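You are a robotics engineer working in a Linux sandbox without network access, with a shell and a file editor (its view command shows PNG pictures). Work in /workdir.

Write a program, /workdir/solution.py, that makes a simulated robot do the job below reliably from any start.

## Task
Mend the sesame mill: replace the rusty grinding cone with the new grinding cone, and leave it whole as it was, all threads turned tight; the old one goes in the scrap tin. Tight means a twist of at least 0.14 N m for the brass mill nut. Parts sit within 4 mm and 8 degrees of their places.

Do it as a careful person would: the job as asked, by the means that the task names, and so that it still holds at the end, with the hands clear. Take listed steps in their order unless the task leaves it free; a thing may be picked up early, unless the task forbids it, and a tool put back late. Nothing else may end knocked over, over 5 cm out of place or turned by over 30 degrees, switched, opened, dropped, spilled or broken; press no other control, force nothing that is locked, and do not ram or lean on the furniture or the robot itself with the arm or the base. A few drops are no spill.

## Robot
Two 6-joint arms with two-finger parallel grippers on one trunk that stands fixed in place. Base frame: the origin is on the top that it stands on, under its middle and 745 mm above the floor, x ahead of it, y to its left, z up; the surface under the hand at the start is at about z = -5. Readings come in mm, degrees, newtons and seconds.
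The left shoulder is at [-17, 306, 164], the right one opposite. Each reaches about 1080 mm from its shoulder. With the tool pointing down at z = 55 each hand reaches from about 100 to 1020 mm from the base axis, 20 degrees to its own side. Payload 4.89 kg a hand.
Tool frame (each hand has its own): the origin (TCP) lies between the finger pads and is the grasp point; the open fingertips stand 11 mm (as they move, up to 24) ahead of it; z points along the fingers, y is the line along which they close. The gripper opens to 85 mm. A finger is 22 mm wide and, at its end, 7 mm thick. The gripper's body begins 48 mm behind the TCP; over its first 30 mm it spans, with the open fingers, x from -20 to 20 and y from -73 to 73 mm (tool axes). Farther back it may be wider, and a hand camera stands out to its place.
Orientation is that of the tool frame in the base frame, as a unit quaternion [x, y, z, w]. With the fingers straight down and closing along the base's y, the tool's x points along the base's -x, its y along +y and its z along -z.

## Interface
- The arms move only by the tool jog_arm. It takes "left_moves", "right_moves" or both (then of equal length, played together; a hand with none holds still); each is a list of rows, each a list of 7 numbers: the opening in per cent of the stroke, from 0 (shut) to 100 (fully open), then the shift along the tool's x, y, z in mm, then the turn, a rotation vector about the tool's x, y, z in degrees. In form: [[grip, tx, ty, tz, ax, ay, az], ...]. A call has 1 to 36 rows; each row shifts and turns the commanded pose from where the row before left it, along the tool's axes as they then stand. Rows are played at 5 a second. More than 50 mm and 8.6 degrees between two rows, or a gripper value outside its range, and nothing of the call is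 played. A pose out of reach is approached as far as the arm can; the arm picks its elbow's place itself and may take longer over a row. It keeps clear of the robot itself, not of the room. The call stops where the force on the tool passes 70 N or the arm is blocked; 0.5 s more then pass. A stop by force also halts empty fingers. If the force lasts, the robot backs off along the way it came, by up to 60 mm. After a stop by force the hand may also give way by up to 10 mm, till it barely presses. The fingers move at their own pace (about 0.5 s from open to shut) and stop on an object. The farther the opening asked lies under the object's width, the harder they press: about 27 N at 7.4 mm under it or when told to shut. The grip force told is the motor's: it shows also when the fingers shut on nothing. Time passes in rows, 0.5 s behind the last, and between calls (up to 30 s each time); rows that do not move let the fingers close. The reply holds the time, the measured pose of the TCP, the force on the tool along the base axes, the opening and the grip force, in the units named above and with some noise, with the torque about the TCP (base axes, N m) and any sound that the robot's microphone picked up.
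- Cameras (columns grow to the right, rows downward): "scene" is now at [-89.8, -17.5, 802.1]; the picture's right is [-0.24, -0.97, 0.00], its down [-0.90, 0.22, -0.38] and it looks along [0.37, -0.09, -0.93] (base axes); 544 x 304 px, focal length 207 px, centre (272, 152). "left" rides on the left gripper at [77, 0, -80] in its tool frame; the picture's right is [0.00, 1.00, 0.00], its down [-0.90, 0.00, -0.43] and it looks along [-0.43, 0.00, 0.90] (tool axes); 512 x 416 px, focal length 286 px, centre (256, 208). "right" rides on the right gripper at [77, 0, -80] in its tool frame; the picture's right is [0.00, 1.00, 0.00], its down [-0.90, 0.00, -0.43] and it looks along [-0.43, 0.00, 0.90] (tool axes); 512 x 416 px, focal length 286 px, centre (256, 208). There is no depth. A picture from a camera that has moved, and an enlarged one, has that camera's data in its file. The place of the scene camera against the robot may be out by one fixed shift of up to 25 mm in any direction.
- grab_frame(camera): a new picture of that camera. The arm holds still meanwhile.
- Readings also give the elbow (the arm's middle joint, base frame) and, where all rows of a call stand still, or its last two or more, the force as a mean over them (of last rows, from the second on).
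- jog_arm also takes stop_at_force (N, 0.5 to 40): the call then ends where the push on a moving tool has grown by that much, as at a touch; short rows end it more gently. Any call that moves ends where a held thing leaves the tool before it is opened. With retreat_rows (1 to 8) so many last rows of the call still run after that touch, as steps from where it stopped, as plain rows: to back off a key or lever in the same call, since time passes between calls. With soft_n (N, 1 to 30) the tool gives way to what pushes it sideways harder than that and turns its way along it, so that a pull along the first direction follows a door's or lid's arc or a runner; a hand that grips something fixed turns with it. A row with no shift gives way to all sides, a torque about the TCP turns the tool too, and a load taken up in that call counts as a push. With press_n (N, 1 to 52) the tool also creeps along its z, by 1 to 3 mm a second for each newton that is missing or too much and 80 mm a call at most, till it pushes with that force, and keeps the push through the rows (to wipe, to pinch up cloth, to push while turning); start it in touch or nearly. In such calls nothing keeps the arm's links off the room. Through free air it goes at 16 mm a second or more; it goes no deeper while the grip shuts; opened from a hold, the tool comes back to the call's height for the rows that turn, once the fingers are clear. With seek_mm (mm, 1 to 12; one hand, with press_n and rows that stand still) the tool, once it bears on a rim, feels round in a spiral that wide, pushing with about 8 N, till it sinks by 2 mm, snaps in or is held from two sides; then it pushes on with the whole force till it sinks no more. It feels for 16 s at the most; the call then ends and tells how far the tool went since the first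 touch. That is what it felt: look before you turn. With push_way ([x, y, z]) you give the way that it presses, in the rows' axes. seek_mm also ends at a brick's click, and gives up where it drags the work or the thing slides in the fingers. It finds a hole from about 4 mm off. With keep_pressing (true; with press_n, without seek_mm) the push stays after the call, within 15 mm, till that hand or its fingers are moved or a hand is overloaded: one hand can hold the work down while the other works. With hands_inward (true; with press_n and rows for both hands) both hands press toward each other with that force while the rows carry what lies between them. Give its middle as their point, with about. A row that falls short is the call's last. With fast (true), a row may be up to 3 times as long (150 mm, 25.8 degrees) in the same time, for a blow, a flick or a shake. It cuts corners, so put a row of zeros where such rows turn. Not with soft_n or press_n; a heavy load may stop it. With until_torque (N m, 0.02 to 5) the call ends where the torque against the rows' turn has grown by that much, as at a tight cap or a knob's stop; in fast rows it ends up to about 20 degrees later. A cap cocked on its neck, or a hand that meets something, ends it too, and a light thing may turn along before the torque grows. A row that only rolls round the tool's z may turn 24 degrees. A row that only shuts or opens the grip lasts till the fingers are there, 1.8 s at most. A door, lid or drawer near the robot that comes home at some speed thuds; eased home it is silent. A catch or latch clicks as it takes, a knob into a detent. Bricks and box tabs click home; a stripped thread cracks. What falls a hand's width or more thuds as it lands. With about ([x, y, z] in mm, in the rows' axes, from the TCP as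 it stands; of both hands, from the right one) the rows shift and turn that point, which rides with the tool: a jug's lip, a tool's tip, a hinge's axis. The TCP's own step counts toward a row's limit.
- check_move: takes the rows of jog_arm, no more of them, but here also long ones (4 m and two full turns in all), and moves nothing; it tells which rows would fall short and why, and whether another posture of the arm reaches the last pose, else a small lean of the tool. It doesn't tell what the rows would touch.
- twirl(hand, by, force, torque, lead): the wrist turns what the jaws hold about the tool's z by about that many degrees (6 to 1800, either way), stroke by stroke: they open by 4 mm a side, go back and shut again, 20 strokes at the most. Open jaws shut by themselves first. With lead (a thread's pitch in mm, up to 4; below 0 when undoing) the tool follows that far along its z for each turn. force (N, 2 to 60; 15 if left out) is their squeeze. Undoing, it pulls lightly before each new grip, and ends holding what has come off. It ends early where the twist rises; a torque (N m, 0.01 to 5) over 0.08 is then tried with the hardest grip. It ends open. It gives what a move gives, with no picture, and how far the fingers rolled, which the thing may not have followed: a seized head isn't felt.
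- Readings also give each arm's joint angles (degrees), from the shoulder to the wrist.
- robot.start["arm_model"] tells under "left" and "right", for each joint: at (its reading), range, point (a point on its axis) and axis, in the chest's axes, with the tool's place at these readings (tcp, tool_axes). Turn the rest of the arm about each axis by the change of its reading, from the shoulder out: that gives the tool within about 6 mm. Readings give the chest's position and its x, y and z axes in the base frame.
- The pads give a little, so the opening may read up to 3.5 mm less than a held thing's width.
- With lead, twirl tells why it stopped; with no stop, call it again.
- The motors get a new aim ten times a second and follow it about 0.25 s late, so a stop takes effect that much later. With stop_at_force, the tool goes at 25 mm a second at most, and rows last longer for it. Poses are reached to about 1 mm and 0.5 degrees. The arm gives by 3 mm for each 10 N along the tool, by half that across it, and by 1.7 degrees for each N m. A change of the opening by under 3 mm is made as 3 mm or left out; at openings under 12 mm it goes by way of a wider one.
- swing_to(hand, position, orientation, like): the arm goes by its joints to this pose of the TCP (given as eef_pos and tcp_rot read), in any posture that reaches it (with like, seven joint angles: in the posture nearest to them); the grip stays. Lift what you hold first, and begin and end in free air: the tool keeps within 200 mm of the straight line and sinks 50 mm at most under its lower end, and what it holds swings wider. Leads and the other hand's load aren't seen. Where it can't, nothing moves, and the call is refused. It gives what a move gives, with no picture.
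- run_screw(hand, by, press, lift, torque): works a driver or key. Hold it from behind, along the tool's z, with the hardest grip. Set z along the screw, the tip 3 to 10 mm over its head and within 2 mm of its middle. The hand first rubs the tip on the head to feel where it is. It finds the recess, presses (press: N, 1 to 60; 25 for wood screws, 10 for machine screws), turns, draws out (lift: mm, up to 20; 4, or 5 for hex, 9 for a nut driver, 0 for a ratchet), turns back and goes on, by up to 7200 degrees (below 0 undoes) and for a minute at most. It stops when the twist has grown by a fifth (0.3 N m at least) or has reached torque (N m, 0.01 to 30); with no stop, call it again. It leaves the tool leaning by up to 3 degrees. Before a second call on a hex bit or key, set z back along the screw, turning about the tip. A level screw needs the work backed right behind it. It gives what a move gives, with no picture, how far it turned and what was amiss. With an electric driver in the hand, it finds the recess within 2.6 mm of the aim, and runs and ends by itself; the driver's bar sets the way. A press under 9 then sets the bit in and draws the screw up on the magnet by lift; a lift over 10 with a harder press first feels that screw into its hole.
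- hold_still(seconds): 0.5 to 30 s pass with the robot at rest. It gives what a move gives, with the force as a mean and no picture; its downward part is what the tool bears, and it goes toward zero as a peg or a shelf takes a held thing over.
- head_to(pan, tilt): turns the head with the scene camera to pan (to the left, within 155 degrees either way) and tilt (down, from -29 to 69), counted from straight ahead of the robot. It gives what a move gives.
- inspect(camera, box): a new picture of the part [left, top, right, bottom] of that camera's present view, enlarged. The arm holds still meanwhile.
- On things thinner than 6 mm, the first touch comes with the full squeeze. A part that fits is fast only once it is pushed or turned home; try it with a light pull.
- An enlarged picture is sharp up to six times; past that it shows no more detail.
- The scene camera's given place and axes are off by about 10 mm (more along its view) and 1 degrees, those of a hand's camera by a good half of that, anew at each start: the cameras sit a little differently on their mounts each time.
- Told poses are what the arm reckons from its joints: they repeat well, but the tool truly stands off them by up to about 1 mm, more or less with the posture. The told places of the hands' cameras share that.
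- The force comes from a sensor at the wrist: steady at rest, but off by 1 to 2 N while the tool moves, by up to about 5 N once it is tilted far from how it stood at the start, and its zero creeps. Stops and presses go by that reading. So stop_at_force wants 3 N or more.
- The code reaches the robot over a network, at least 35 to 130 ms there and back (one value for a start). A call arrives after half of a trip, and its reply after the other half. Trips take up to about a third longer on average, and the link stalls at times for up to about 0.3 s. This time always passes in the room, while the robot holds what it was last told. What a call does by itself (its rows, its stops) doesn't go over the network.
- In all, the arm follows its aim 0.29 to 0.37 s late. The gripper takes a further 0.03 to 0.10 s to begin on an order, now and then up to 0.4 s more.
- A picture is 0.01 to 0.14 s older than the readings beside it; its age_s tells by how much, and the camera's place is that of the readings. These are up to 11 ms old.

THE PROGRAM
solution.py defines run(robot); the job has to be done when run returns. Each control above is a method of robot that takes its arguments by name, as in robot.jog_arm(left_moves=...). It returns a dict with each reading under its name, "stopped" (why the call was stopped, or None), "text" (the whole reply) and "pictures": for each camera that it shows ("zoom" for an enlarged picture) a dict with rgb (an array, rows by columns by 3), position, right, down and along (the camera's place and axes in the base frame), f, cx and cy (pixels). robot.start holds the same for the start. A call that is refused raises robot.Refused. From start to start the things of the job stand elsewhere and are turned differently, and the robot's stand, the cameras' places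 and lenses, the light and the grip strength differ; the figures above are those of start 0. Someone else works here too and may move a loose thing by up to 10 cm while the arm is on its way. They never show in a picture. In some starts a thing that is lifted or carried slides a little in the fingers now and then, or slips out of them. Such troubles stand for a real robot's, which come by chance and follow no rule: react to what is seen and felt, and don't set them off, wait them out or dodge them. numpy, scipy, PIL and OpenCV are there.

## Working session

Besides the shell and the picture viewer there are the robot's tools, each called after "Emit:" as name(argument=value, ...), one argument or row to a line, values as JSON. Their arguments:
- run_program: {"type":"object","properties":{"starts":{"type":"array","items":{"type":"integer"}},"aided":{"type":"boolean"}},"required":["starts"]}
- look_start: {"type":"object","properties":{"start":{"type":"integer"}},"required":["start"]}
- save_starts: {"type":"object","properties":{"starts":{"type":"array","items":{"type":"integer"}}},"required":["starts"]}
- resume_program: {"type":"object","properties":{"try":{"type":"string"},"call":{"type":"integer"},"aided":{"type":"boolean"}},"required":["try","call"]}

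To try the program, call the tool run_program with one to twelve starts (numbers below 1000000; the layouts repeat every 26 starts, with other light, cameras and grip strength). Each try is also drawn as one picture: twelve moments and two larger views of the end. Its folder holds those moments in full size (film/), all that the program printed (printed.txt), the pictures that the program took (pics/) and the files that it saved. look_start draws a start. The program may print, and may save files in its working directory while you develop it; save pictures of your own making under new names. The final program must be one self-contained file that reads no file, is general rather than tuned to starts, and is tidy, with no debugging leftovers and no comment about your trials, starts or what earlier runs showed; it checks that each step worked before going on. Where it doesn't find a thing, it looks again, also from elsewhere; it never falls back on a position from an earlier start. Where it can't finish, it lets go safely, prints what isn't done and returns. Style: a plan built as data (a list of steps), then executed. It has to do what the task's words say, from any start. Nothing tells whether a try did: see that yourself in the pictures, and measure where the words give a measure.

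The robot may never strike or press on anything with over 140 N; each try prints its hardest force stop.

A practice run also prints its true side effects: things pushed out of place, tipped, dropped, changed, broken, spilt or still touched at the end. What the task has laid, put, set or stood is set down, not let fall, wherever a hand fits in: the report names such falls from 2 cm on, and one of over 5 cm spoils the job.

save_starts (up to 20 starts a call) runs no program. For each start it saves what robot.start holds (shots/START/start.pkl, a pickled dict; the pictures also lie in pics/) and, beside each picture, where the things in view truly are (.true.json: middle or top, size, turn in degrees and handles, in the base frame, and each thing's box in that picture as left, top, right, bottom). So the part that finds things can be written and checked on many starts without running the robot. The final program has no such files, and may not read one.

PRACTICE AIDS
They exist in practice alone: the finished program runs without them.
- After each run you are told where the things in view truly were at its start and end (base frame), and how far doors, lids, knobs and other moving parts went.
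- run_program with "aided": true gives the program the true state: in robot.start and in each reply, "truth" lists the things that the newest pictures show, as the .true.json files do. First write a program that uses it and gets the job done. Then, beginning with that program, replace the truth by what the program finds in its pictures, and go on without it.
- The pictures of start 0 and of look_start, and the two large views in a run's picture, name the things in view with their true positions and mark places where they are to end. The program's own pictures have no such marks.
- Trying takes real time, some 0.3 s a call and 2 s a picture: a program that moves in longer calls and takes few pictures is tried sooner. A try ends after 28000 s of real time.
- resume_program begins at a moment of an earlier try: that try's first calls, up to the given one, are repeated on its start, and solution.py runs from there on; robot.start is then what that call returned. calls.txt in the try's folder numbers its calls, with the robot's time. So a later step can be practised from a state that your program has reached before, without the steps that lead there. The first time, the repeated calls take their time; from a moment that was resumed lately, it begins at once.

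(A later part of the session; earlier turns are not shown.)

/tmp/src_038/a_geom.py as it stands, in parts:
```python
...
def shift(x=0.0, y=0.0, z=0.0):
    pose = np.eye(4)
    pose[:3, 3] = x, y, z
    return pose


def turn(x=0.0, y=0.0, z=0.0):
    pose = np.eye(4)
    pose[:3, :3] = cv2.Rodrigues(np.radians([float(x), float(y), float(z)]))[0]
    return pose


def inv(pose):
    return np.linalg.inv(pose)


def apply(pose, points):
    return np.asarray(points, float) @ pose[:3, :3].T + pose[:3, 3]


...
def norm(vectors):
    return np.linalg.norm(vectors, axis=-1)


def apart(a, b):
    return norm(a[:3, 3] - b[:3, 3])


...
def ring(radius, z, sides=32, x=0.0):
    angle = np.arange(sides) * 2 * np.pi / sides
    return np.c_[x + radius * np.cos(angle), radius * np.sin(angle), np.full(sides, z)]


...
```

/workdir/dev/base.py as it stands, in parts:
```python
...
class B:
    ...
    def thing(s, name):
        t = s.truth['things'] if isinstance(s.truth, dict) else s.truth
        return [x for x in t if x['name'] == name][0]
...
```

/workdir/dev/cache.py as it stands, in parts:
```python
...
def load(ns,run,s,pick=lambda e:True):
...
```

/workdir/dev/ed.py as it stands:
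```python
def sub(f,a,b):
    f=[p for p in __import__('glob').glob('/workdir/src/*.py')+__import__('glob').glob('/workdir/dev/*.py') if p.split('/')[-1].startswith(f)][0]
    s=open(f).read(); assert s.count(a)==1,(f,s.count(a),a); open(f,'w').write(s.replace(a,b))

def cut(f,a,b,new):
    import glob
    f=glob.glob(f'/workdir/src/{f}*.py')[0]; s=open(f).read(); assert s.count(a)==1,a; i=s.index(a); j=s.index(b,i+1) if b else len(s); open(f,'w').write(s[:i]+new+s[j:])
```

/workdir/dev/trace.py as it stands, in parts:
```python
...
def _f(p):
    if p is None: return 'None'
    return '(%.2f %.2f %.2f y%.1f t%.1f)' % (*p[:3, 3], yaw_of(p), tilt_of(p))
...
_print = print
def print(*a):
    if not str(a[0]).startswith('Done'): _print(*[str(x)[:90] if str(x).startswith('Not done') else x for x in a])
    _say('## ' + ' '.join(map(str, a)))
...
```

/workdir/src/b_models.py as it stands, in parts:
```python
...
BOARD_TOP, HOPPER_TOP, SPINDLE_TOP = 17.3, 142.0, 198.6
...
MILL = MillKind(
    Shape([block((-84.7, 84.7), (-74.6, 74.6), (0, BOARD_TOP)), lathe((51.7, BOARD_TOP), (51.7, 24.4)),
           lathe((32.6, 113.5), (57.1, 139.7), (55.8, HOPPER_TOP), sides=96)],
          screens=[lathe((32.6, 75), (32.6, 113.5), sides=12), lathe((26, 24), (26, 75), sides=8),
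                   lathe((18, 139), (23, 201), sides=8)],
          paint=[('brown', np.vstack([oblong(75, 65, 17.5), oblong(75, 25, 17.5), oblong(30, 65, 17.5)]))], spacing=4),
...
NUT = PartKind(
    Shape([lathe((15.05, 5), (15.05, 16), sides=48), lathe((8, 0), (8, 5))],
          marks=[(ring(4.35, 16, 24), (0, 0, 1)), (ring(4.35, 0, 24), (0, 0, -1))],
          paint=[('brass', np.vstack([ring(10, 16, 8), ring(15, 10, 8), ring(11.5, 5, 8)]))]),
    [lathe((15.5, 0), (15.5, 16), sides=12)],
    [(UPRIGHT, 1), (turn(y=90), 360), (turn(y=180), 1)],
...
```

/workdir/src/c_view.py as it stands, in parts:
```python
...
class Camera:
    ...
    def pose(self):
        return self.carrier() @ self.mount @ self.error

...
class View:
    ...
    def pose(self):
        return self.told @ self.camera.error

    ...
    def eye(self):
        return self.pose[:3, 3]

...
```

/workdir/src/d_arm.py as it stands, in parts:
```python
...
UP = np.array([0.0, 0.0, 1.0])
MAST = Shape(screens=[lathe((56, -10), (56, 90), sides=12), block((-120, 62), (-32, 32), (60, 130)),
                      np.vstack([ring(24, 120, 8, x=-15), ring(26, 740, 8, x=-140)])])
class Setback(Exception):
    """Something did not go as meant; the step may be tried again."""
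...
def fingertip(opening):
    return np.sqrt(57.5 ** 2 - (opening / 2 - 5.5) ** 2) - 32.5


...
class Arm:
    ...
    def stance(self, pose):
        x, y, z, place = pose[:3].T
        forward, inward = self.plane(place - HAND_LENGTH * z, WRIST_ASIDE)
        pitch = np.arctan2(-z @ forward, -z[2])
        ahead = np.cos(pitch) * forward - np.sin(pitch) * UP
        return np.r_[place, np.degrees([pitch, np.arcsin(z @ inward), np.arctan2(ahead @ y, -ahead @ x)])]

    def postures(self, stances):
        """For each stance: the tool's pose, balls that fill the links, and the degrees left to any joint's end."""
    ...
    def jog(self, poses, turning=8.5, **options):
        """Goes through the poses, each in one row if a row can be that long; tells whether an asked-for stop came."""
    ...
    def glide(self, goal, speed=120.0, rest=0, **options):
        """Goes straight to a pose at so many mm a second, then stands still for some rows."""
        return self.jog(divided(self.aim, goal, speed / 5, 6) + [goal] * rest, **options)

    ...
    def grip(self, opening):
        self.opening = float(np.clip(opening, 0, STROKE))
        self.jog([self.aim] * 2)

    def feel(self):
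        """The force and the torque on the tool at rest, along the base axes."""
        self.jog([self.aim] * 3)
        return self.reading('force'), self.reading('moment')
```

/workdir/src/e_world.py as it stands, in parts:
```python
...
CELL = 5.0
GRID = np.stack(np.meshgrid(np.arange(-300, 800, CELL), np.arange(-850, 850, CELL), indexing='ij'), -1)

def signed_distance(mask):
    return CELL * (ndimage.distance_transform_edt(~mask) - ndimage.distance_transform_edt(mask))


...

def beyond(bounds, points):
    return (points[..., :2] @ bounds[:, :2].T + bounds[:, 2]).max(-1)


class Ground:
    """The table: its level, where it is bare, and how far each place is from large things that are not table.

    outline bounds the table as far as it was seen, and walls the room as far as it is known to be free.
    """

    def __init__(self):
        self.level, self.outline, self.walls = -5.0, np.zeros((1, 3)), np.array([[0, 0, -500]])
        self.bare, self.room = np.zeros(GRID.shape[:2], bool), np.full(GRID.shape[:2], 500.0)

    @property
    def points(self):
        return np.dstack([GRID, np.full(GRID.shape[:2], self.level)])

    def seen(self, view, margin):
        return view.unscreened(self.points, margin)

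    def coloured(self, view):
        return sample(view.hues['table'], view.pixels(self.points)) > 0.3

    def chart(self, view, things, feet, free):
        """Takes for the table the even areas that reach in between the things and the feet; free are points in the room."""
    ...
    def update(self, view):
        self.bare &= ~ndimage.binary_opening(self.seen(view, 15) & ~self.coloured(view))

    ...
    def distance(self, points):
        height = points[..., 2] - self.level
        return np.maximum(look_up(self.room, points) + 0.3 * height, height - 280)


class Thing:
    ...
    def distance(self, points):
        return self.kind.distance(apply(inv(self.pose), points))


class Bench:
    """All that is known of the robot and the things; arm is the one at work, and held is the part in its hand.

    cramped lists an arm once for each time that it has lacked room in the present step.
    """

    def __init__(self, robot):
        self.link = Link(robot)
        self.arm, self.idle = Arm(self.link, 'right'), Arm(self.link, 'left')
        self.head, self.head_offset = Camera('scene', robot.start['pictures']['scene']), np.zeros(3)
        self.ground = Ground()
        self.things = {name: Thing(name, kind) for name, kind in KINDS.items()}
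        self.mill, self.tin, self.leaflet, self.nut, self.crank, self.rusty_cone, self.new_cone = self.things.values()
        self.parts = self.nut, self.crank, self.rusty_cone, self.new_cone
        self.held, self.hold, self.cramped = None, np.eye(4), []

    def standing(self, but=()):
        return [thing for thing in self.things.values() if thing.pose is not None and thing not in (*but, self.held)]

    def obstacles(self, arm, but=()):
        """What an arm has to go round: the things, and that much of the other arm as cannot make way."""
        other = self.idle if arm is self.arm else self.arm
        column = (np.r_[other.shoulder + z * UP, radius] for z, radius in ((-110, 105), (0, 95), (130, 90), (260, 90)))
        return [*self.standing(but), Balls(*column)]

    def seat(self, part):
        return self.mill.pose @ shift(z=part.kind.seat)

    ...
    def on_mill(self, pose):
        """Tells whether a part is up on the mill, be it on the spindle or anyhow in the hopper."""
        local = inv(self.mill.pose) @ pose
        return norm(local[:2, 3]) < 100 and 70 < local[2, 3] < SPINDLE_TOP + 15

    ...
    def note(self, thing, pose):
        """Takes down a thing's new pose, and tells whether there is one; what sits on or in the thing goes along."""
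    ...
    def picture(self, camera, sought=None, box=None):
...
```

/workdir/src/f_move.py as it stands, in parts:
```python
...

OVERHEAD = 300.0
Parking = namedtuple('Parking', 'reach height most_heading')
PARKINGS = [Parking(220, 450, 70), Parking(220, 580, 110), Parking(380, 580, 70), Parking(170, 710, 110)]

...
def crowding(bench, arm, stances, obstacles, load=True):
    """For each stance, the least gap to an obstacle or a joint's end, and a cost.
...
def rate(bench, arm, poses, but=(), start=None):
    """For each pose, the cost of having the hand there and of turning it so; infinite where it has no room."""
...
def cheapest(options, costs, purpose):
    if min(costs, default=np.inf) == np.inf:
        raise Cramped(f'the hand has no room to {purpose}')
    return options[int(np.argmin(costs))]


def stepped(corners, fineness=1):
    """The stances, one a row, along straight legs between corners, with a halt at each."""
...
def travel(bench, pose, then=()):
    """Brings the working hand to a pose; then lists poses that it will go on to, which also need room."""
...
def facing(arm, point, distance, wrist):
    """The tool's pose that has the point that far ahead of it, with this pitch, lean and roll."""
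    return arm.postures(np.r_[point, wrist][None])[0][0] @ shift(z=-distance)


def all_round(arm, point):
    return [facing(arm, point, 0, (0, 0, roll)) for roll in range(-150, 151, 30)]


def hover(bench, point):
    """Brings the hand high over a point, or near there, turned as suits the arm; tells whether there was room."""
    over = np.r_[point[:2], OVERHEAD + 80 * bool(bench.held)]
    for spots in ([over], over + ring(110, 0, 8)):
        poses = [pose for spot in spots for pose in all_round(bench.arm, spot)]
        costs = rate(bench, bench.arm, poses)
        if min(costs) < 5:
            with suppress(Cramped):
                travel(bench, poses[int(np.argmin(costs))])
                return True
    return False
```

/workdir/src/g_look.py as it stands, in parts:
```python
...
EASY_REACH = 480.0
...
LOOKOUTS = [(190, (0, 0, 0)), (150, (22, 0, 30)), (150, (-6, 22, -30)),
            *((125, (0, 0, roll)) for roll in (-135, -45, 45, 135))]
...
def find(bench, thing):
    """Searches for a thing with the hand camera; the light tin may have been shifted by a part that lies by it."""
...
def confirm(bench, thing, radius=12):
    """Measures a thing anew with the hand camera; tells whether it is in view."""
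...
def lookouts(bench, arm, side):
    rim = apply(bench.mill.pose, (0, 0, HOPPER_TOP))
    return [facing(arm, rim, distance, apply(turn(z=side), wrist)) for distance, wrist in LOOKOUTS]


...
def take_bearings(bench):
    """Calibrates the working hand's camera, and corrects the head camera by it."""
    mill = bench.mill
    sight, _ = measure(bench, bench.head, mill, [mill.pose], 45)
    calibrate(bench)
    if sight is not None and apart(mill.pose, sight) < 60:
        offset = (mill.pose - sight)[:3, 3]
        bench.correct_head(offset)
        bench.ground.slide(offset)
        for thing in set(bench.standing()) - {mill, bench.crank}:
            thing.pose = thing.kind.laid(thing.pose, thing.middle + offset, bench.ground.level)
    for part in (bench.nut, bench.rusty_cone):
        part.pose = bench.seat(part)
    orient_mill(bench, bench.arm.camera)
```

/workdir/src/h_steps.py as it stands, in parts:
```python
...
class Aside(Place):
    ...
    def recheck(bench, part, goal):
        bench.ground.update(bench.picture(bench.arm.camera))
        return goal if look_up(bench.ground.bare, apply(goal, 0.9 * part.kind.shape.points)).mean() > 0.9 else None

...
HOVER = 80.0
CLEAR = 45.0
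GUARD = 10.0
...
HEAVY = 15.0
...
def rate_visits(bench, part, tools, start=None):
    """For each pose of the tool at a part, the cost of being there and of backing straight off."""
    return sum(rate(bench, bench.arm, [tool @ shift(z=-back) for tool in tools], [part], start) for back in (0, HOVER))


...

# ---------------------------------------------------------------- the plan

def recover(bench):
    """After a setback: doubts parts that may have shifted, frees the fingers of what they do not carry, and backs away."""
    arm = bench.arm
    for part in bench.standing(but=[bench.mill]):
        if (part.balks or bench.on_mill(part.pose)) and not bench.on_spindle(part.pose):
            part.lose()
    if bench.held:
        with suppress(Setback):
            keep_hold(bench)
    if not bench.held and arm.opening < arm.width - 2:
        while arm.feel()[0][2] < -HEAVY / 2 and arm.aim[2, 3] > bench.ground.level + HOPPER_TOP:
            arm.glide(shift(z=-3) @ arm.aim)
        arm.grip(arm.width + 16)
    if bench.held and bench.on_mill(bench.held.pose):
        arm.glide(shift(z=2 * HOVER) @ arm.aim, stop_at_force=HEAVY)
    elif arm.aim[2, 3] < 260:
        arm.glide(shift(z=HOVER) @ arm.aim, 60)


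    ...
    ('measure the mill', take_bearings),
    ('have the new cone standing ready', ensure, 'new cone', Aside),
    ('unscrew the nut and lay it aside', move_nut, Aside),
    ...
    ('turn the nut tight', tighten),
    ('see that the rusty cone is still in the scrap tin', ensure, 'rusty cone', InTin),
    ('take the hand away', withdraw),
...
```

Emit:
run_program(
  starts=[258,259,261,262,263,264,265,266,267,268,269,270],
)

```text
start 258: the program ran to its end; ended at 598 s after 332 calls; force stops 0; side effects: none; picture: runs/045_start258/film.png
truly, at the start (base frame, mm): sesame mill middle [200.0, 25.0, 90.0], turned -99.0 degrees; new grinding cone middle [353.0, -165.0, 41.0], turned 79.0 degrees; mill crank middle [193.0, -19.0, 179.0], turned -99.0 degrees; brass mill nut middle [200.0, 25.0, 183.0], turned -99.0 degrees; rusty grinding cone middle [200.0, 24.0, 124.0], turned -99.0 degrees; scrap tin top [54.0, -221.0, -5.0], turned -80.0 degrees; shed crock middle [572.0, -458.0, 67.0], turned -87.0 degrees; sesame mill leaflet middle [425.0, 406.0, 124.0], turned -67.0 degrees
truly, at the end (base frame, mm): sesame mill middle [200.0, 24.0, 90.0], turned -98.0 degrees; new grinding cone middle [199.0, 24.0, 124.0], turned 81.0 degrees; mill crank middle [193.0, -19.0, 179.0], turned -99.0 degrees; brass mill nut middle [200.0, 24.0, 183.0], turned -79.0 degrees; rusty grinding cone middle [60.0, -232.0, 45.0], turned -111.0 degrees; scrap tin top [54.0, -221.0, -5.0], turned -80.0 degrees; scrap tin middle [54.0, -221.0, 6.0], turned -80.0 degrees
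The nut is tight: 0.19 N m.
calls 332 cpu 108

start 259: the program ran to its end; ended at 612 s after 325 calls; force stops 0; side effects: none; picture: runs/045_start259/film.png
truly, at the start (base frame, mm): sesame mill middle [176.0, 100.0, 90.0], turned -154.0 degrees; new grinding cone middle [313.0, -91.0, 40.0], turned -122.0 degrees; mill crank middle [137.0, 81.0, 178.0], turned -154.0 degrees; brass mill nut middle [176.0, 100.0, 182.0], turned -154.0 degrees; rusty grinding cone middle [176.0, 100.0, 123.0], turned -154.0 degrees; scrap tin top [163.0, -219.0, -6.0], turned -86.0 degrees; sesame mill leaflet middle [504.0, 274.0, 123.0], turned -91.0 degrees
truly, at the end (base frame, mm): sesame mill middle [177.0, 100.0, 90.0], turned -154.0 degrees; new grinding cone middle [176.0, 100.0, 123.0], turned -154.0 degrees; mill crank middle [137.0, 81.0, 178.0], turned -155.0 degrees; brass mill nut middle [177.0, 100.0, 182.0], turned -170.0 degrees; rusty grinding cone middle [170.0, -230.0, 44.0], turned -175.0 degrees; scrap tin top [163.0, -219.0, -6.0], turned -86.0 degrees; scrap tin middle [163.0, -219.0, 5.0], turned -86.0 degrees
The nut is tight: 0.18 N m.
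calls 325 cpu 113

start 261: the program ran to its end; ended at 624 s after 327 calls; force stops 0; side effects: none; picture: runs/045_start261/film.png
truly, at the start (base frame, mm): sesame mill middle [243.0, 110.0, 95.0], turned -32.0 degrees; new grinding cone middle [273.0, -101.0, 45.0], turned 35.0 degrees; mill crank middle [280.0, 87.0, 183.0], turned -32.0 degrees; brass mill nut middle [243.0, 110.0, 187.0], turned -32.0 degrees; rusty grinding cone middle [243.0, 110.0, 128.0], turned -32.0 degrees; scrap tin top [25.0, -173.0, -1.0], turned -93.0 degrees; sesame mill leaflet middle [486.0, 325.0, 128.0], turned -93.0 degrees
truly, at the end (base frame, mm): sesame mill middle [243.0, 110.0, 95.0], turned -32.0 degrees; new grinding cone middle [244.0, 110.0, 128.0], turned 58.0 degrees; mill crank middle [281.0, 87.0, 183.0], turned -32.0 degrees; brass mill nut middle [243.0, 110.0, 187.0], turned -24.0 degrees; rusty grinding cone middle [31.0, -161.0, 49.0], turned -63.0 degrees; scrap tin top [25.0, -173.0, -1.0], turned -93.0 degrees; scrap tin middle [25.0, -173.0, 10.0], turned -93.0 degrees
The nut is tight: 0.19 N m.
calls 327 cpu 112

start 262: the program ran to its end; ended at 628 s after 346 calls; force stops 0; side effects: none; picture: runs/045_start262/film.png
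truly, at the start (base frame, mm): sesame mill middle [159.0, 80.0, 96.0], turned -110.0 degrees; new grinding cone middle [292.0, -113.0, 46.0], turned 59.0 degrees; mill crank middle [144.0, 39.0, 184.0], turned -110.0 degrees; brass mill nut middle [159.0, 80.0, 188.0], turned -110.0 degrees; rusty grinding cone middle [159.0, 80.0, 130.0], turned -110.0 degrees; scrap tin top [73.0, -162.0, 0.0], turned -119.0 degrees; sesame mill leaflet middle [480.0, 145.0, 129.0], turned -94.0 degrees
truly, at the end (base frame, mm): sesame mill middle [159.0, 80.0, 96.0], turned -110.0 degrees; new grinding cone middle [160.0, 80.0, 130.0], turned 69.0 degrees; mill crank middle [144.0, 40.0, 184.0], turned -111.0 degrees; brass mill nut middle [159.0, 80.0, 188.0], turned -109.0 degrees; rusty grinding cone middle [70.0, -175.0, 50.0], turned -149.0 degrees; scrap tin top [73.0, -162.0, 0.0], turned -119.0 degrees; scrap tin middle [73.0, -162.0, 11.0], turned -119.0 degrees
Setback: stopped in row 14 (left hand): the held thing left the tool; the commanded pose is now the measured one.
The nut is tight: 0.19 N m.
calls 346 cpu 125

start 263: the program ran to its end; ended at 607 s after 320 calls; force stops 0; side effects: none; picture: runs/045_start263/film.png
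truly, at the start (base frame, mm): sesame mill middle [180.0, -116.0, 90.0], turned 131.0 degrees; new grinding cone middle [158.0, 108.0, 40.0], turned -138.0 degrees; mill crank middle [152.0, -83.0, 178.0], turned 131.0 degrees; brass mill nut middle [180.0, -116.0, 182.0], turned 131.0 degrees; rusty grinding cone middle [180.0, -116.0, 123.0], turned 131.0 degrees; scrap tin top [234.0, 286.0, -6.0], turned 78.0 degrees
truly, at the end (base frame, mm): sesame mill middle [180.0, -116.0, 90.0], turned 131.0 degrees; new grinding cone middle [180.0, -116.0, 123.0], turned -139.0 degrees; mill crank middle [151.0, -83.0, 178.0], turned 131.0 degrees; brass mill nut middle [180.0, -116.0, 182.0], turned 159.0 degrees; rusty grinding cone middle [238.0, 273.0, 44.0], turned 108.0 degrees; scrap tin top [234.0, 286.0, -6.0], turned 78.0 degrees; scrap tin middle [234.0, 286.0, 5.0], turned 78.0 degrees
The nut is tight: 0.19 N m.
calls 320 cpu 102

start 264: the program ran to its end; ended at 605 s after 316 calls; force stops 0; side effects: none; picture: runs/045_start264/film.png
truly, at the start (base frame, mm): sesame mill middle [278.0, 78.0, 94.0], turned -74.0 degrees; new grinding cone middle [272.0, -105.0, 44.0], turned -3.0 degrees; mill crank middle [290.0, 36.0, 182.0], turned -74.0 degrees; brass mill nut middle [278.0, 78.0, 186.0], turned -74.0 degrees; rusty grinding cone middle [278.0, 78.0, 127.0], turned -74.0 degrees; scrap tin top [61.0, -162.0, -2.0], turned -103.0 degrees; sesame mill leaflet middle [485.0, 443.0, 127.0], turned -78.0 degrees; shed crock middle [492.0, -458.0, 70.0], turned -97.0 degrees
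truly, at the end (base frame, mm): sesame mill middle [278.0, 78.0, 94.0], turned -74.0 degrees; new grinding cone middle [278.0, 78.0, 127.0], turned 15.0 degrees; mill crank middle [289.0, 36.0, 182.0], turned -75.0 degrees; brass mill nut middle [278.0, 78.0, 186.0], turned -71.0 degrees; rusty grinding cone middle [63.0, -175.0, 48.0], turned -102.0 degrees; scrap tin top [61.0, -162.0, -2.0], turned -103.0 degrees; scrap tin middle [61.0, -162.0, 9.0], turned -103.0 degrees
The nut is tight: 0.19 N m.
calls 316 cpu 108

start 265: the program ran to its end; ended at 617 s after 315 calls; force stops 0; side effects: none; picture: runs/045_start265/film.png
truly, at the start (base frame, mm): sesame mill middle [206.0, 41.0, 93.0], turned -72.0 degrees; new grinding cone middle [351.0, -100.0, 44.0], turned -176.0 degrees; mill crank middle [220.0, 0.0, 182.0], turned -72.0 degrees; brass mill nut middle [206.0, 41.0, 186.0], turned -72.0 degrees; rusty grinding cone middle [206.0, 41.0, 127.0], turned -72.0 degrees; scrap tin top [132.0, -185.0, -2.0], turned -102.0 degrees; sesame mill leaflet middle [450.0, 271.0, 127.0], turned -94.0 degrees
truly, at the end (base frame, mm): sesame mill middle [206.0, 41.0, 93.0], turned -72.0 degrees; new grinding cone middle [207.0, 41.0, 127.0], turned -162.0 degrees; mill crank middle [221.0, 0.0, 182.0], turned -72.0 degrees; brass mill nut middle [206.0, 41.0, 186.0], turned -56.0 degrees; rusty grinding cone middle [134.0, -197.0, 48.0], turned -102.0 degrees; scrap tin top [132.0, -185.0, -2.0], turned -102.0 degrees; scrap tin middle [132.0, -185.0, 9.0], turned -102.0 degrees
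The nut is tight: 0.20 N m.
calls 315 cpu 101

start 266: the program ran to its end; ended at 582 s after 309 calls; force stops 0; side effects: none; picture: runs/045_start266/film.png
truly, at the start (base frame, mm): sesame mill middle [187.0, 80.0, 97.0], turned -163.0 degrees; new grinding cone middle [309.0, -111.0, 48.0], turned 102.0 degrees; mill crank middle [145.0, 67.0, 185.0], turned -163.0 degrees; brass mill nut middle [187.0, 80.0, 190.0], turned -163.0 degrees; rusty grinding cone middle [187.0, 80.0, 131.0], turned -163.0 degrees; scrap tin top [120.0, -186.0, 2.0], turned -53.0 degrees; sesame mill leaflet middle [454.0, 200.0, 130.0], turned -104.0 degrees
truly, at the end (base frame, mm): sesame mill middle [187.0, 80.0, 97.0], turned -163.0 degrees; new grinding cone middle [186.0, 80.0, 131.0], turned 107.0 degrees; mill crank middle [145.0, 67.0, 185.0], turned -163.0 degrees; brass mill nut middle [187.0, 80.0, 190.0], turned -159.0 degrees; rusty grinding cone middle [130.0, -192.0, 52.0], turned -173.0 degrees; scrap tin top [120.0, -186.0, 2.0], turned -53.0 degrees; scrap tin middle [120.0, -186.0, 13.0], turned -53.0 degrees
The nut is tight: 0.18 N m.
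calls 309 cpu 100

start 267: the program ran to its end; ended at 623 s after 331 calls; force stops 0; side effects: none; picture: runs/045_start267/film.png
truly, at the start (base frame, mm): sesame mill middle [206.0, 224.0, 96.0], turned -145.0 degrees; new grinding cone middle [191.0, -120.0, 46.0], turned 10.0 degrees; mill crank middle [171.0, 198.0, 184.0], turned -145.0 degrees; brass mill nut middle [206.0, 224.0, 188.0], turned -145.0 degrees; rusty grinding cone middle [206.0, 224.0, 129.0], turned -145.0 degrees; scrap tin top [48.0, -158.0, 0.0], turned -64.0 degrees; sesame mill leaflet middle [444.0, 242.0, 129.0], turned -95.0 degrees
truly, at the end (base frame, mm): sesame mill middle [206.0, 224.0, 96.0], turned -145.0 degrees; new grinding cone middle [206.0, 223.0, 129.0], turned 35.0 degrees; mill crank middle [170.0, 199.0, 184.0], turned -145.0 degrees; brass mill nut middle [206.0, 224.0, 188.0], turned -146.0 degrees; rusty grinding cone middle [48.0, -146.0, 50.0], turned 177.0 degrees; scrap tin top [48.0, -158.0, 0.0], turned -64.0 degrees; scrap tin middle [48.0, -158.0, 11.0], turned -64.0 degrees
Setback: the fingers did not close on the crank as they should.
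The nut is tight: 0.19 N m.
calls 331 cpu 119

start 268: the program ran to its end; ended at 637 s after 332 calls; force stops 0; side effects: none; picture: runs/045_start268/film.png
truly, at the start (base frame, mm): sesame mill middle [211.0, 135.0, 91.0], turned -117.0 degrees; new grinding cone middle [307.0, -50.0, 42.0], turned 75.0 degrees; mill crank middle [191.0, 96.0, 180.0], turned -117.0 degrees; brass mill nut middle [211.0, 135.0, 184.0], turned -117.0 degrees; rusty grinding cone middle [211.0, 135.0, 125.0], turned -117.0 degrees; scrap tin top [209.0, -226.0, -4.0], turned -80.0 degrees; sesame mill leaflet middle [547.0, 276.0, 125.0], turned -90.0 degrees
truly, at the end (base frame, mm): sesame mill middle [211.0, 136.0, 91.0], turned -117.0 degrees; new grinding cone middle [211.0, 135.0, 125.0], turned 63.0 degrees; mill crank middle [191.0, 97.0, 180.0], turned -117.0 degrees; brass mill nut middle [211.0, 136.0, 184.0], turned -90.0 degrees; rusty grinding cone middle [215.0, -237.0, 46.0], turned -140.0 degrees; scrap tin top [209.0, -226.0, -4.0], turned -80.0 degrees; scrap tin middle [209.0, -226.0, 7.0], turned -80.0 degrees
The nut is tight: 0.20 N m.
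calls 332 cpu 125

start 269: the program ran to its end; ended at 591 s after 324 calls; force stops 0; side effects: none; picture: runs/045_start269/film.png
truly, at the start (base frame, mm): sesame mill middle [234.0, 130.0, 98.0], turned -107.0 degrees; new grinding cone middle [256.0, -69.0, 49.0], turned 142.0 degrees; mill crank middle [221.0, 89.0, 186.0], turned -107.0 degrees; brass mill nut middle [234.0, 130.0, 191.0], turned -107.0 degrees; rusty grinding cone middle [234.0, 130.0, 132.0], turned -107.0 degrees; scrap tin top [122.0, -147.0, 3.0], turned -113.0 degrees; sesame mill leaflet middle [479.0, 392.0, 131.0], turned -82.0 degrees
truly, at the end (base frame, mm): sesame mill middle [234.0, 131.0, 98.0], turned -107.0 degrees; new grinding cone middle [234.0, 130.0, 132.0], turned 163.0 degrees; mill crank middle [221.0, 89.0, 186.0], turned -107.0 degrees; brass mill nut middle [234.0, 131.0, 191.0], turned -75.0 degrees; rusty grinding cone middle [123.0, -160.0, 53.0], turned -142.0 degrees; scrap tin top [122.0, -147.0, 3.0], turned -113.0 degrees; scrap tin middle [122.0, -147.0, 14.0], turned -113.0 degrees
The nut is tight: 0.18 N m.
calls 324 cpu 114

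start 270: the program ran to its end; ended at 776 s after 378 calls; force stops 0; side effects: none; picture: runs/045_start270/film.png
truly, at the start (base frame, mm): sesame mill middle [160.0, 127.0, 98.0], turned -115.0 degrees; new grinding cone middle [312.0, -80.0, 49.0], turned 105.0 degrees; mill crank middle [142.0, 87.0, 186.0], turned -115.0 degrees; brass mill nut middle [160.0, 127.0, 191.0], turned -115.0 degrees; rusty grinding cone middle [160.0, 127.0, 132.0], turned -115.0 degrees; scrap tin top [82.0, -166.0, 3.0], turned -66.0 degrees; sesame mill leaflet middle [424.0, 219.0, 131.0], turned -83.0 degrees
truly, at the end (base frame, mm): sesame mill middle [160.0, 127.0, 98.0], turned -115.0 degrees; new grinding cone middle [160.0, 127.0, 132.0], turned -24.0 degrees; mill crank middle [142.0, 87.0, 186.0], turned -114.0 degrees; brass mill nut middle [160.0, 127.0, 191.0], turned -128.0 degrees; rusty grinding cone middle [92.0, -175.0, 53.0], turned -157.0 degrees; scrap tin top [82.0, -166.0, 3.0], turned -66.0 degrees; scrap tin middle [82.0, -166.0, 14.0], turned -66.0 degrees
Setback: stopped in row 6 (left hand): the held thing left the tool; the commanded pose is now the measured one.
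Setback: the fingers did not close on the crank as they should.
The nut is tight: 0.19 N m.
calls 378 cpu 174
```

```bash
cd /workdir && for s in 26 208 260 312; do python - <<E
import json,glob
T={}
for f in glob.glob('shots/$s/pics/*.true.json'):
    t=json.load(open(f)); t=t['things'] if isinstance(t,dict) else t
    for x in t: T[x['name']]=x.get('centre',x.get('top'))
print($s,T)
E
done; ls -d runs/*start26 runs/*start208; grep -h "leant\|touch" runs/04[245]*/log.txt | sed 's/.*\[.the/the/' | cut -c1-100 | sort | uniq -c | sort -rn | head; grep -l "leant" runs/04[245]*/log.txt
```

```text
26 {'sesame mill': [168.0, 1456.0, 98.0], 'new grinding cone': [389.0, 1381.0, 48.0], 'mill crank': [167.0, 1413.0, 186.0], 'scrap tin': [117.0, 1172.0, 2.0], 'seeder cover': [308.0, 85.0, 11.0], 'bean seeder leaflet': [561.0, -172.0, 131.0], 'seeder drum': [272.0, -170.0, 26.0], 'shed crock': [598.0, 828.0, 74.0]}
208 {'sesame mill': [168.0, 1456.0, 98.0], 'new grinding cone': [389.0, 1381.0, 48.0], 'mill crank': [167.0, 1413.0, 186.0], 'rusty grinding cone': [168.0, 1456.0, 132.0], 'scrap tin': [117.0, 1172.0, 2.0], 'seeder cover': [308.0, 85.0, 11.0], 'bean seeder leaflet': [561.0, -172.0, 131.0], 'seeder drum': [272.0, -170.0, 26.0], 'radish seed tin': [635.0, 408.0, 53.0]}
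260 {'sesame mill': [238.0, -258.0, 96.0], 'new grinding cone': [17.0, -183.0, 46.0], 'mill crank': [240.0, -215.0, 184.0], 'brass mill nut': [238.0, -258.0, 188.0], 'rusty grinding cone': [238.0, -258.0, 129.0], 'scrap tin': [290.0, 25.0, 11.0]}
312 {'sesame mill': [238.0, -258.0, 94.0], 'new grinding cone': [17.0, -183.0, 45.0], 'mill crank': [240.0, -215.0, 183.0], 'brass mill nut': [238.0, -258.0, 187.0], 'rusty grinding cone': [238.0, -258.0, 128.0], 'scrap tin': [290.0, 25.0, -1.0]}
runs/024_start26
runs/026_start208
      2 the right upper arm leant on something, up to 22 N']
      1 the right upper arm leant on something, up to 35 N']
      1 the right upper arm leant on something, up to 34 N']
      1 the right upper arm leant on something, up to 16 N']
      1 the right upper arm leant on something, up to 15 N']
      1 the left tool went since the first touch: [0.6, -0.7, -15.0]', 'stopped in row 10 (left hand): it sa
runs/042_start253/log.txt
```

Emit:
look_start(
  start=26,
)

```text
time: 0.0
left_eef_pos: [461.8, 631.8, 438.9]
left_tcp_rot: [0.0, 1.0, 0.0, 0.0]
left_force: [0.0, 0.0, 0.0]
left_moment: [0.0, 0.0, 0.0]
left_grip_width: 85.3
left_finger_force: 0.0
left_joint angles: [-45.0, -6.3, 0.0, 82.4, 76.0, 90.0, -44.9]
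left_elbow: [31.9, 381.9, 586.0]
right_eef_pos: [387.1, 29.3, 331.9]
right_tcp_rot: [0.001, 1.0, 0.0, 0.0]
right_force: [0.0, 0.0, 0.0]
right_moment: [0.0, 0.0, 0.0]
right_grip_width: 85.3
right_finger_force: 0.0
right_joint angles: [40.0, 6.5, 0.0, 85.3, 91.8, 90.0, 40.0]
right_elbow: [92.1, -384.1, 585.8]
chest position: [0.0, 0.0, 163.7]
chest axes: [[1.0, -0.0005, 0.0], [0.0005, 1.0, 0.0], [0.0, 0.0, 1.0]]
head pan, tilt: [74.7, 35.6]
pictures: runs/046_start26/pics/000_scene.png, runs/046_start26/pics/000_right.png, runs/046_start26/pics/000_left.png
```

View /workdir/runs/026_start208/film.png

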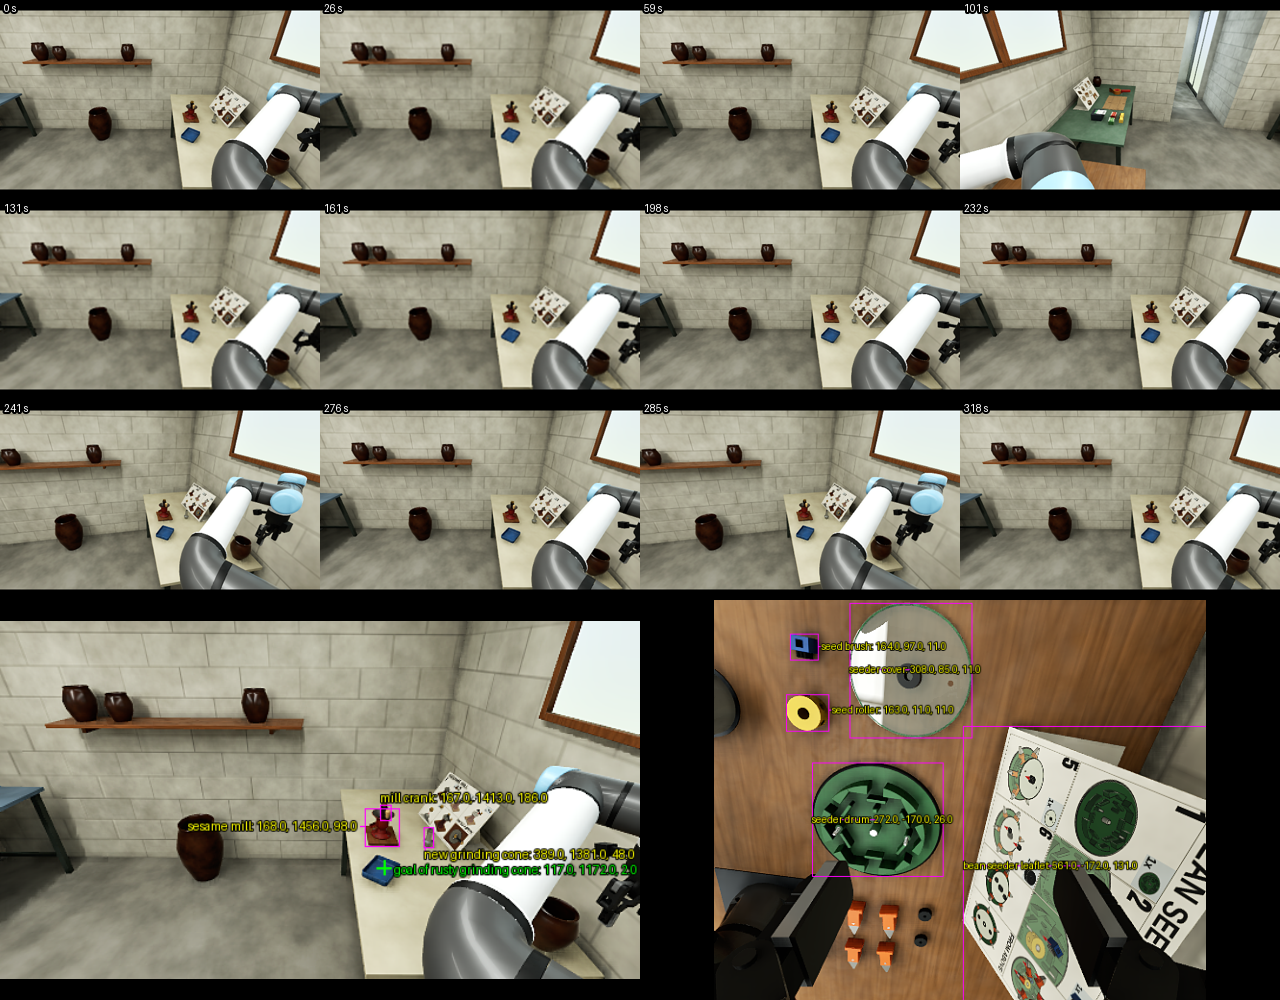

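```bash
cd /workdir && cp -r src /tmp/src_045 && cp -r src dev/src_045_backup && cat dev/shot.py && grep -n "GRID\|look_up" src/*.py dev/*.py | cut -c1-110
```

```text
import sys, pickle, json, os, numpy as np
sys.path.insert(0,'/workdir/dev')
from rp import *
ns={}; exec(compile(source(),'sol','exec'),ns); globals().update({k:v for k,v in ns.items() if not k.startswith('__')})
STARTS=sorted(int(x) for x in os.listdir('/workdir/shots'))
def truth(s):
    T={}
    for c in ('scene','left','right'):
        try: T.update({t['name']:t for t in json.load(open(f'/workdir/shots/{s}/pics/000_{c}.true.json'))['things']})
        except Exception: pass
    return T
class Still:
    class Refused(Exception): pass
    def __init__(s,n): s.start=pickle.load(open(f'/workdir/shots/{n}/start.pkl','rb'))
    def grab_frame(s,camera): return s.start
    def inspect(s,camera,box):
        p=s.start['pictures'][camera]; l,t,r,b=box; h,w=p['rgb'].shape[:2]; k=min(w/(r-l),h/(b-t))
        M=np.array([[k,0,-(l-.5)*k-.5],[0,k,-(t-.5)*k-.5]]); rgb=cv2.warpAffine(np.asarray(p['rgb']),M,(round((r-l)*k),round((b-t)*k)),flags=cv2.INTER_CUBIC)
        return {'pictures':{'zoom':{**p,'rgb':rgb,'f':p['f']*k,'cx':(p['cx']-l)*k,'cy':(p['cy']-t)*k}}}
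src/e_world.py:6:GRID = np.stack(np.meshgrid(np.arange(-300, 800, CELL), np.arange(-850, 850, CELL), indexing=
src/e_world.py:13:def look_up(layer, points):
src/e_world.py:14:    cells = np.clip(np.rint((points[..., :2] - GRID[0, 0]) / CELL), 0, np.array(layer.shape)
src/e_world.py:30:        self.bare, self.room = np.zeros(GRID.shape[:2], bool), np.full(GRID.shape[:2], 500.0
src/e_world.py:34:        return np.dstack([GRID, np.full(GRID.shape[:2], self.level)])
src/e_world.py:48:        amid = beyond(ConvexHull(standing[:, :2]).equations, GRID) < 0
src/e_world.py:51:        self.outline = ConvexHull(GRID[known]).equations
src/e_world.py:52:        self.walls = ConvexHull(np.vstack([GRID[known], free[:, :2]])).equations
src/e_world.py:67:        within = ((spots[..., :2] > GRID[0, 0]) & (spots[..., :2] < GRID[-1, -1])).all(-1)
src/e_world.py:72:        return np.maximum(look_up(self.room, points) + 0.3 * height, height - 280)
src/h_steps.py:47:            least = look_up(room, spots[:, None] + np.outer(length, turn(z=yaw)[:3, 0])).min
src/h_steps.py:63:        return goal if look_up(bench.ground.bare, apply(goal, 0.9 * part.kind.shape.points))
src/h_steps.py:67:        bench.ground.bare &= norm(GRID - goal[:2, 3]) > 70
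dev/kin.py:71:                if look_up(gap,apply(p,part.kind.shape.points)).min()>3: break
```

View /workdir/runs/046_start26/pics/000_scene.png

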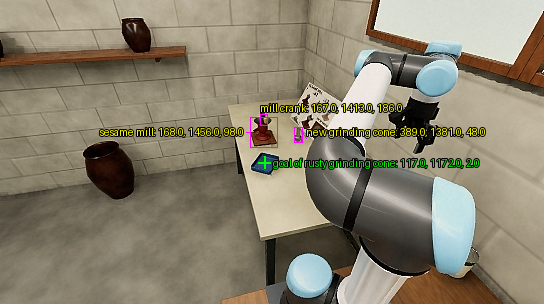

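```bash
cd /workdir && python - <<'E'
import sys; sys.path.insert(0,'dev')
from ed import *
cut('e_',"GRID = np.stack","\n\ndef signed_distance","")
cut('e_',"def look_up(layer","def beyond","")
sub('e_','''    outline bounds the table as far as it was seen, and walls the room as far as it is known to be free.
    """

    def __init__(self):
        self.level, self.outline, self.walls = -5.0, np.zeros((1, 3)), np.array([[0, 0, -500]])
        self.bare, self.room = np.zeros(GRID.shape[:2], bool), np.full(GRID.shape[:2], 500.0)

    @property
    def points(self):
        return np.dstack([GRID, np.full(GRID.shape[:2], self.level)])
''','''    Its grid covers the robot's surroundings and those of the spot that the head looks at.
    outline bounds the table as far as it was seen, and walls the room as far as it is known to be free.
    """

    def __init__(self, head):
        self.level, self.outline, self.walls = -5.0, np.zeros((1, 3)), np.array([[0, 0, -500]])
        gaze = apply(head, UP * (self.level - head[2, 3]) / min(head[2, 2], -0.4))[:2].round(-1)
        bounds = zip(np.minimum(gaze - 400, (-300, -850)), np.maximum(gaze + 400, (800, 850)))
        self.grid = np.stack(np.meshgrid(*(np.arange(*ends, CELL) for ends in bounds), indexing='ij'), -1)
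        self.bare, self.room = np.zeros(self.grid.shape[:2], bool), np.full(self.grid.shape[:2], 500.0)

    @property
    def points(self):
        return np.dstack([self.grid, np.full(self.bare.shape, self.level)])

    def look_up(self, layer, points):
        cells = np.clip(np.rint((points[..., :2] - self.grid[0, 0]) / CELL), 0, np.array(layer.shape) - 1).astype(int)
        return layer[cells[..., 0], cells[..., 1]]
''')
s=open('src/e_world.py').read().replace('GRID','self.grid').replace('np.maximum(look_up(self.room','np.maximum(self.look_up(self.room').replace('Ground()','Ground(self.head.pose)')
s=s.replace("self.held, self.hold, self.cramped = None, np.eye(4), []","self.held, self.hold, self.cramped, self.home = None, np.eye(4), [], None")
s=s.replace("lacked room in the present step.\n","lacked room in the present step.\n    home is the spot where the mill stood, if it had to be fetched from there.\n")
open('src/e_world.py','w').write(s)
sub('h_',"least = look_up(room,","least = ground.look_up(room,")
sub('h_',"""        bench.ground.update(bench.picture(bench.arm.camera))
        return goal if look_up(bench.ground.bare,""","""        ground = bench.ground
        ground.update(bench.picture(bench.arm.camera))
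        return goal if ground.look_up(ground.bare,""")
sub('h_',"norm(GRID - goal","norm(bench.ground.grid - goal")
sub('kin',"if look_up(gap","if g.look_up(gap")
cut('f_',"def hover(bench, point):",None,'''def far_off(arm, point):
    """Tells whether the hand cannot get over a point, and has to lean out towards it."""
    return norm((point - arm.shoulder)[:2]) > UPRIGHT_REACH


def hover(bench, point):
    """Brings the hand high over a point, or near there, turned as suits the arm; tells whether there was room."""
    arm, over = bench.arm, np.r_[point[:2], OVERHEAD + 80 * bool(bench.held)]
    choices = [[pose for spot in spots for pose in all_round(arm, spot)] for spots in ([over], over + ring(110, 0, 8))]
    if far_off(arm, point):
        choices.append([facing(arm, point, OVERHEAD, (-pitch, 0, 0)) for pitch in (30, 40, 50)])
    for poses in choices:
        costs = rate(bench, arm, poses)
        if min(costs) < 5:
            with suppress(Cramped):
                travel(bench, poses[int(np.argmin(costs))])
                return True
    return False
''')
sub('f_',"OVERHEAD = 300.0\n","OVERHEAD = 300.0\nUPRIGHT_REACH = 770.0\n")
sub('g_',"""    return [facing(arm, rim, distance, apply(turn(z=side), wrist)) for distance, wrist in LOOKOUTS]""",
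"""    pitch, farther = (-50, 50) if far_off(arm, rim) else (0, 0)
    return [facing(arm, rim, distance + farther, apply(shift(pitch) @ turn(z=side), wrist)) for distance, wrist in LOOKOUTS]""")
sub('g_',"apart(mill.pose, sight) < 60:","apart(mill.pose, sight) < 0.07 * apart(mill.pose, bench.head.pose):")
sub('h_',"""        while arm.feel()[0][2] < -HEAVY / 2 and arm.aim[2, 3] > bench.ground.level + HOPPER_TOP:
            arm.glide(shift(z=-3) @ arm.aim)
        arm.grip(arm.width + 16)
""","""        unload(bench)
""")
sub('h_',"# ---------------------------------------------------------------- the plan\n",'''# ---------------------------------------------------------------- a mill that stands too far off

def unload(bench):
    """Opens the fingers, but first lowers the hand for as long as the mill's weight hangs from it."""
    arm = bench.arm
    while arm.feel()[0][2] < -HEAVY / 2 and arm.aim[2, 3] > bench.ground.level + HOPPER_TOP:
        arm.glide(shift(z=-3) @ arm.aim)
    arm.grip(arm.width + 16)


def mill_carry(bench, spots):
    """The best way to take the mill by its nut to any of the spots: the stances at either end, down and lifted."""
    arm, mill = bench.arm, bench.mill
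    whole = [thing for thing in bench.standing() if thing is mill or bench.on_mill(thing.pose)]
    options, costs = [], []
    for pitch, spot in product(range(-60, -20, 5), spots):
        tool = facing(arm, apply(bench.seat(bench.nut), 9 * UP), 18, (pitch, 0, 0))
        start = arm.stance(shift(z=max(0, bench.seat(bench.nut)[2, 3] + 1.5
                                       - apply(tool, (-11, 0, fingertip(NUT.width)))[2])) @ tool)
        lift, move = np.r_[CLEAR * UP, 0, 0, 0], np.r_[spot[:2] - mill.pose[:2, 3], 0, 0, 0, 0]
        corners = [start, start + lift, start + lift + move, start + move]
        stances = stepped(corners[1:3], 3)
        board = apply(inv(arm.postures(start[None])[0][0]) @ mill.pose, MILL.shape.points[::10])
        swept = np.array([apply(pose, board) for pose in arm.postures(stances)[0]])
        gaps, crowded = crowding(bench, arm, stances, bench.obstacles(arm, whole))
        clear = min(gaps.min(), *(obstacle.distance(swept).min() for obstacle in (MAST, *bench.standing(whole)))) > 5
        options.append(corners)
        costs.append(rate_visits(bench, bench.nut, arm.postures(start[None])[0])[0] + crowded.max() if clear else np.inf)
    return cheapest(options, costs, 'carry the mill')


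def carry_mill(bench, spots):
    """Lifts the whole mill by its nut, just over what lies about, and stands it on one of the spots."""
    arm, mill = bench.arm, bench.mill
    arm.opening = NUT.width + 20
    for _ in range(2):
        if not confirm(bench, mill, 25):
            find(bench, mill)
        corners = mill_carry(bench, spots)
        tools = list(arm.postures(np.array(corners))[0])
        travel(bench, tools[0] @ shift(z=-HOVER), tools)
    stopped = arm.glide(tools[0], stop_at_force=GUARD)
    if not stopped:
        arm.grip(0)
    if abs(arm.width - NUT.width) > 4:
        raise Setback('the fingers did not close on the nut as they should')
    arm.jog(list(arm.postures(stepped(corners, 3))[0]))
    unload(bench)
    bench.note(mill, tools[-1] @ inv(tools[0]) @ mill.pose)
    arm.glide(arm.aim @ shift(z=-HOVER))
    if not confirm(bench, mill, 25) or cdist(spots, [mill.pose[:3, 3]]).min() > 20:
        raise Setback('the mill does not stand where it should')


def fetch_mill(bench):
    """Brings the mill to bare table within easy reach, unless the hand can get over it where it is."""
    arm, mill, ground = bench.arm, bench.mill, bench.ground
    if far_off(arm, mill.middle):
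        bench.home = mill.pose[:3, 3] if bench.home is None else bench.home
        gap = np.min([thing.distance(ground.points + 15 * UP) for thing in bench.standing(but=[mill])], axis=0)
        room = np.minimum(signed_distance(~ground.bare) + 40, gap)
        cost = abs(norm(ground.points - arm.shoulder) - 1.3 * EASY_REACH) + 6 * np.maximum(180 - room, 0)
        spots = ground.points[::4, ::4][(room > 130)[::4, ::4] & (cost < cost.min() + 60)[::4, ::4]]
        carry_mill(bench, spots[::len(spots) // 6 + 1])


def return_mill(bench):
    if bench.home is not None:
        carry_mill(bench, [bench.home])


# ---------------------------------------------------------------- the plan
''')
sub('h_',"""    ('have the new cone standing ready'""","""    ('have the mill within reach', fetch_mill),
    ('have the new cone standing ready'""")
sub('h_',"""    ('see that the rusty cone is still""","""    ('leave the mill where it stood', return_mill),
    ('see that the rusty cone is still""")
E
python build.py; cat > /tmp/stop.py <<'E'


# ---- development only
def _chart(b):
    g = b.ground; im = np.dstack([g.bare * 255, np.clip(g.room + 100, 0, 255), (beyond(g.walls, g.grid) < 0) * 120 + (beyond(g.outline, g.grid) < 0) * 120]).astype(np.uint8)
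    for t in b.standing(): im[t.distance(g.points + 15 * UP) < 0] = 0; _print(t.name, _f(t.pose))
    cv2.imwrite('chart.png', cv2.resize(im[::-1, ::-1], None, fx=2, fy=2, interpolation=0))
PLAN = PLAN[:2] + [('chart', _chart)] + PLAN[2:3]
ATTEMPTS = 3
E
python build.py /tmp/stop.py
```

```text
2202 lines
2211 lines
```

Emit:
run_program(
  starts=[26,208],
  aided=true,
)

```text
start 26: the program ran to its end; ended at 67 s after 40 calls; force stops 0; side effects: none; picture: runs/047_start26/film.png
truly, at the start (base frame, mm): sesame mill middle [168.0, 1456.0, 98.0], turned -91.0 degrees; new grinding cone middle [389.0, 1381.0, 48.0], turned 110.0 degrees; mill crank middle [167.0, 1413.0, 186.0], turned -91.0 degrees; scrap tin top [117.0, 1172.0, 2.0], turned -127.0 degrees; seeder cover middle [308.0, 85.0, 11.0], turned -90.0 degrees; bean seeder leaflet middle [561.0, -172.0, 131.0], turned -90.0 degrees; seeder drum middle [272.0, -170.0, 26.0], turned -90.0 degrees; shed crock middle [598.0, 828.0, 74.0], turned -90.0 degrees
truly, at the end (base frame, mm): sesame mill middle [168.0, 1456.0, 98.0], turned -91.0 degrees; mill crank middle [167.0, 1413.0, 186.0], turned -91.0 degrees; brass mill nut middle [168.0, 1456.0, 190.0], turned -91.0 degrees; rusty grinding cone middle [168.0, 1456.0, 131.0], turned -91.0 degrees; scrap tin top [117.0, 1172.0, 2.0], turned -127.0 degrees; seeder cover middle [308.0, 85.0, 11.0], turned -90.0 degrees; scrap tin middle [117.0, 1172.0, 13.0], turned -127.0 degrees; bean seeder leaflet middle [561.0, -172.0, 131.0], turned -90.0 degrees; seeder drum middle [272.0, -170.0, 26.0], turned -90.0 degrees
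mill (167.90 1456.56 -1.04 y-91.5 t0.0)
scrap tin (115.22 1179.67 -1.04 y52.7 t0.0)
leaflet (562.61 1501.16 -2.81 y-82.3 t0.0)
nut (167.90 1456.56 182.96 y-91.5 t0.0)
crank (167.90 1456.56 167.46 y-91.7 t0.0)
rusty cone (167.90 1456.56 81.96 y-91.5 t0.0)
Setback: the hand has no room to carry the mill.
Setback: the hand has no room to look at the mill.
Setback: the hand has no room to carry the mill.
Not done: have the mill within reach.
calls 40 cpu 29

start 208: the program ran to its end; ended at 68 s after 42 calls; force stops 0; side effects: none; picture: runs/047_start208/film.png
truly, at the start (base frame, mm): sesame mill middle [168.0, 1456.0, 98.0], turned -91.0 degrees; new grinding cone middle [389.0, 1381.0, 48.0], turned 110.0 degrees; mill crank middle [167.0, 1413.0, 186.0], turned -91.0 degrees; rusty grinding cone middle [168.0, 1456.0, 132.0], turned -91.0 degrees; scrap tin top [117.0, 1172.0, 2.0], turned -127.0 degrees; seeder cover middle [308.0, 85.0, 11.0], turned -90.0 degrees; bean seeder leaflet middle [561.0, -172.0, 131.0], turned -90.0 degrees; seeder drum middle [272.0, -170.0, 26.0], turned -90.0 degrees; radish seed tin middle [635.0, 408.0, 53.0], turned -90.0 degrees
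truly, at the end (base frame, mm): sesame mill middle [168.0, 1456.0, 98.0], turned -91.0 degrees; mill crank middle [167.0, 1413.0, 186.0], turned -91.0 degrees; brass mill nut middle [168.0, 1456.0, 190.0], turned -91.0 degrees; rusty grinding cone middle [168.0, 1456.0, 132.0], turned -91.0 degrees; scrap tin top [117.0, 1172.0, 2.0], turned -127.0 degrees; scrap tin middle [117.0, 1172.0, 13.0], turned -127.0 degrees; seeder cover middle [308.0, 85.0, 11.0], turned -90.0 degrees; bean seeder leaflet middle [561.0, -172.0, 131.0], turned -90.0 degrees; seeder drum middle [272.0, -170.0, 26.0], turned -90.0 degrees
mill (168.14 1456.29 -1.68 y-91.5 t0.0)
scrap tin (120.30 1173.77 -1.68 y53.8 t0.0)
leaflet (561.11 1514.63 -3.45 y-81.1 t0.0)
nut (168.14 1456.29 182.32 y-91.5 t0.0)
crank (168.14 1456.29 166.82 y-91.6 t0.0)
rusty cone (168.14 1456.29 81.32 y-91.5 t0.0)
Setback: the hand has no room to carry the mill.
Setback: the hand has no room to look at the mill.
Setback: the hand has no room to carry the mill.
Not done: have the mill within reach.
calls 42 cpu 32
```

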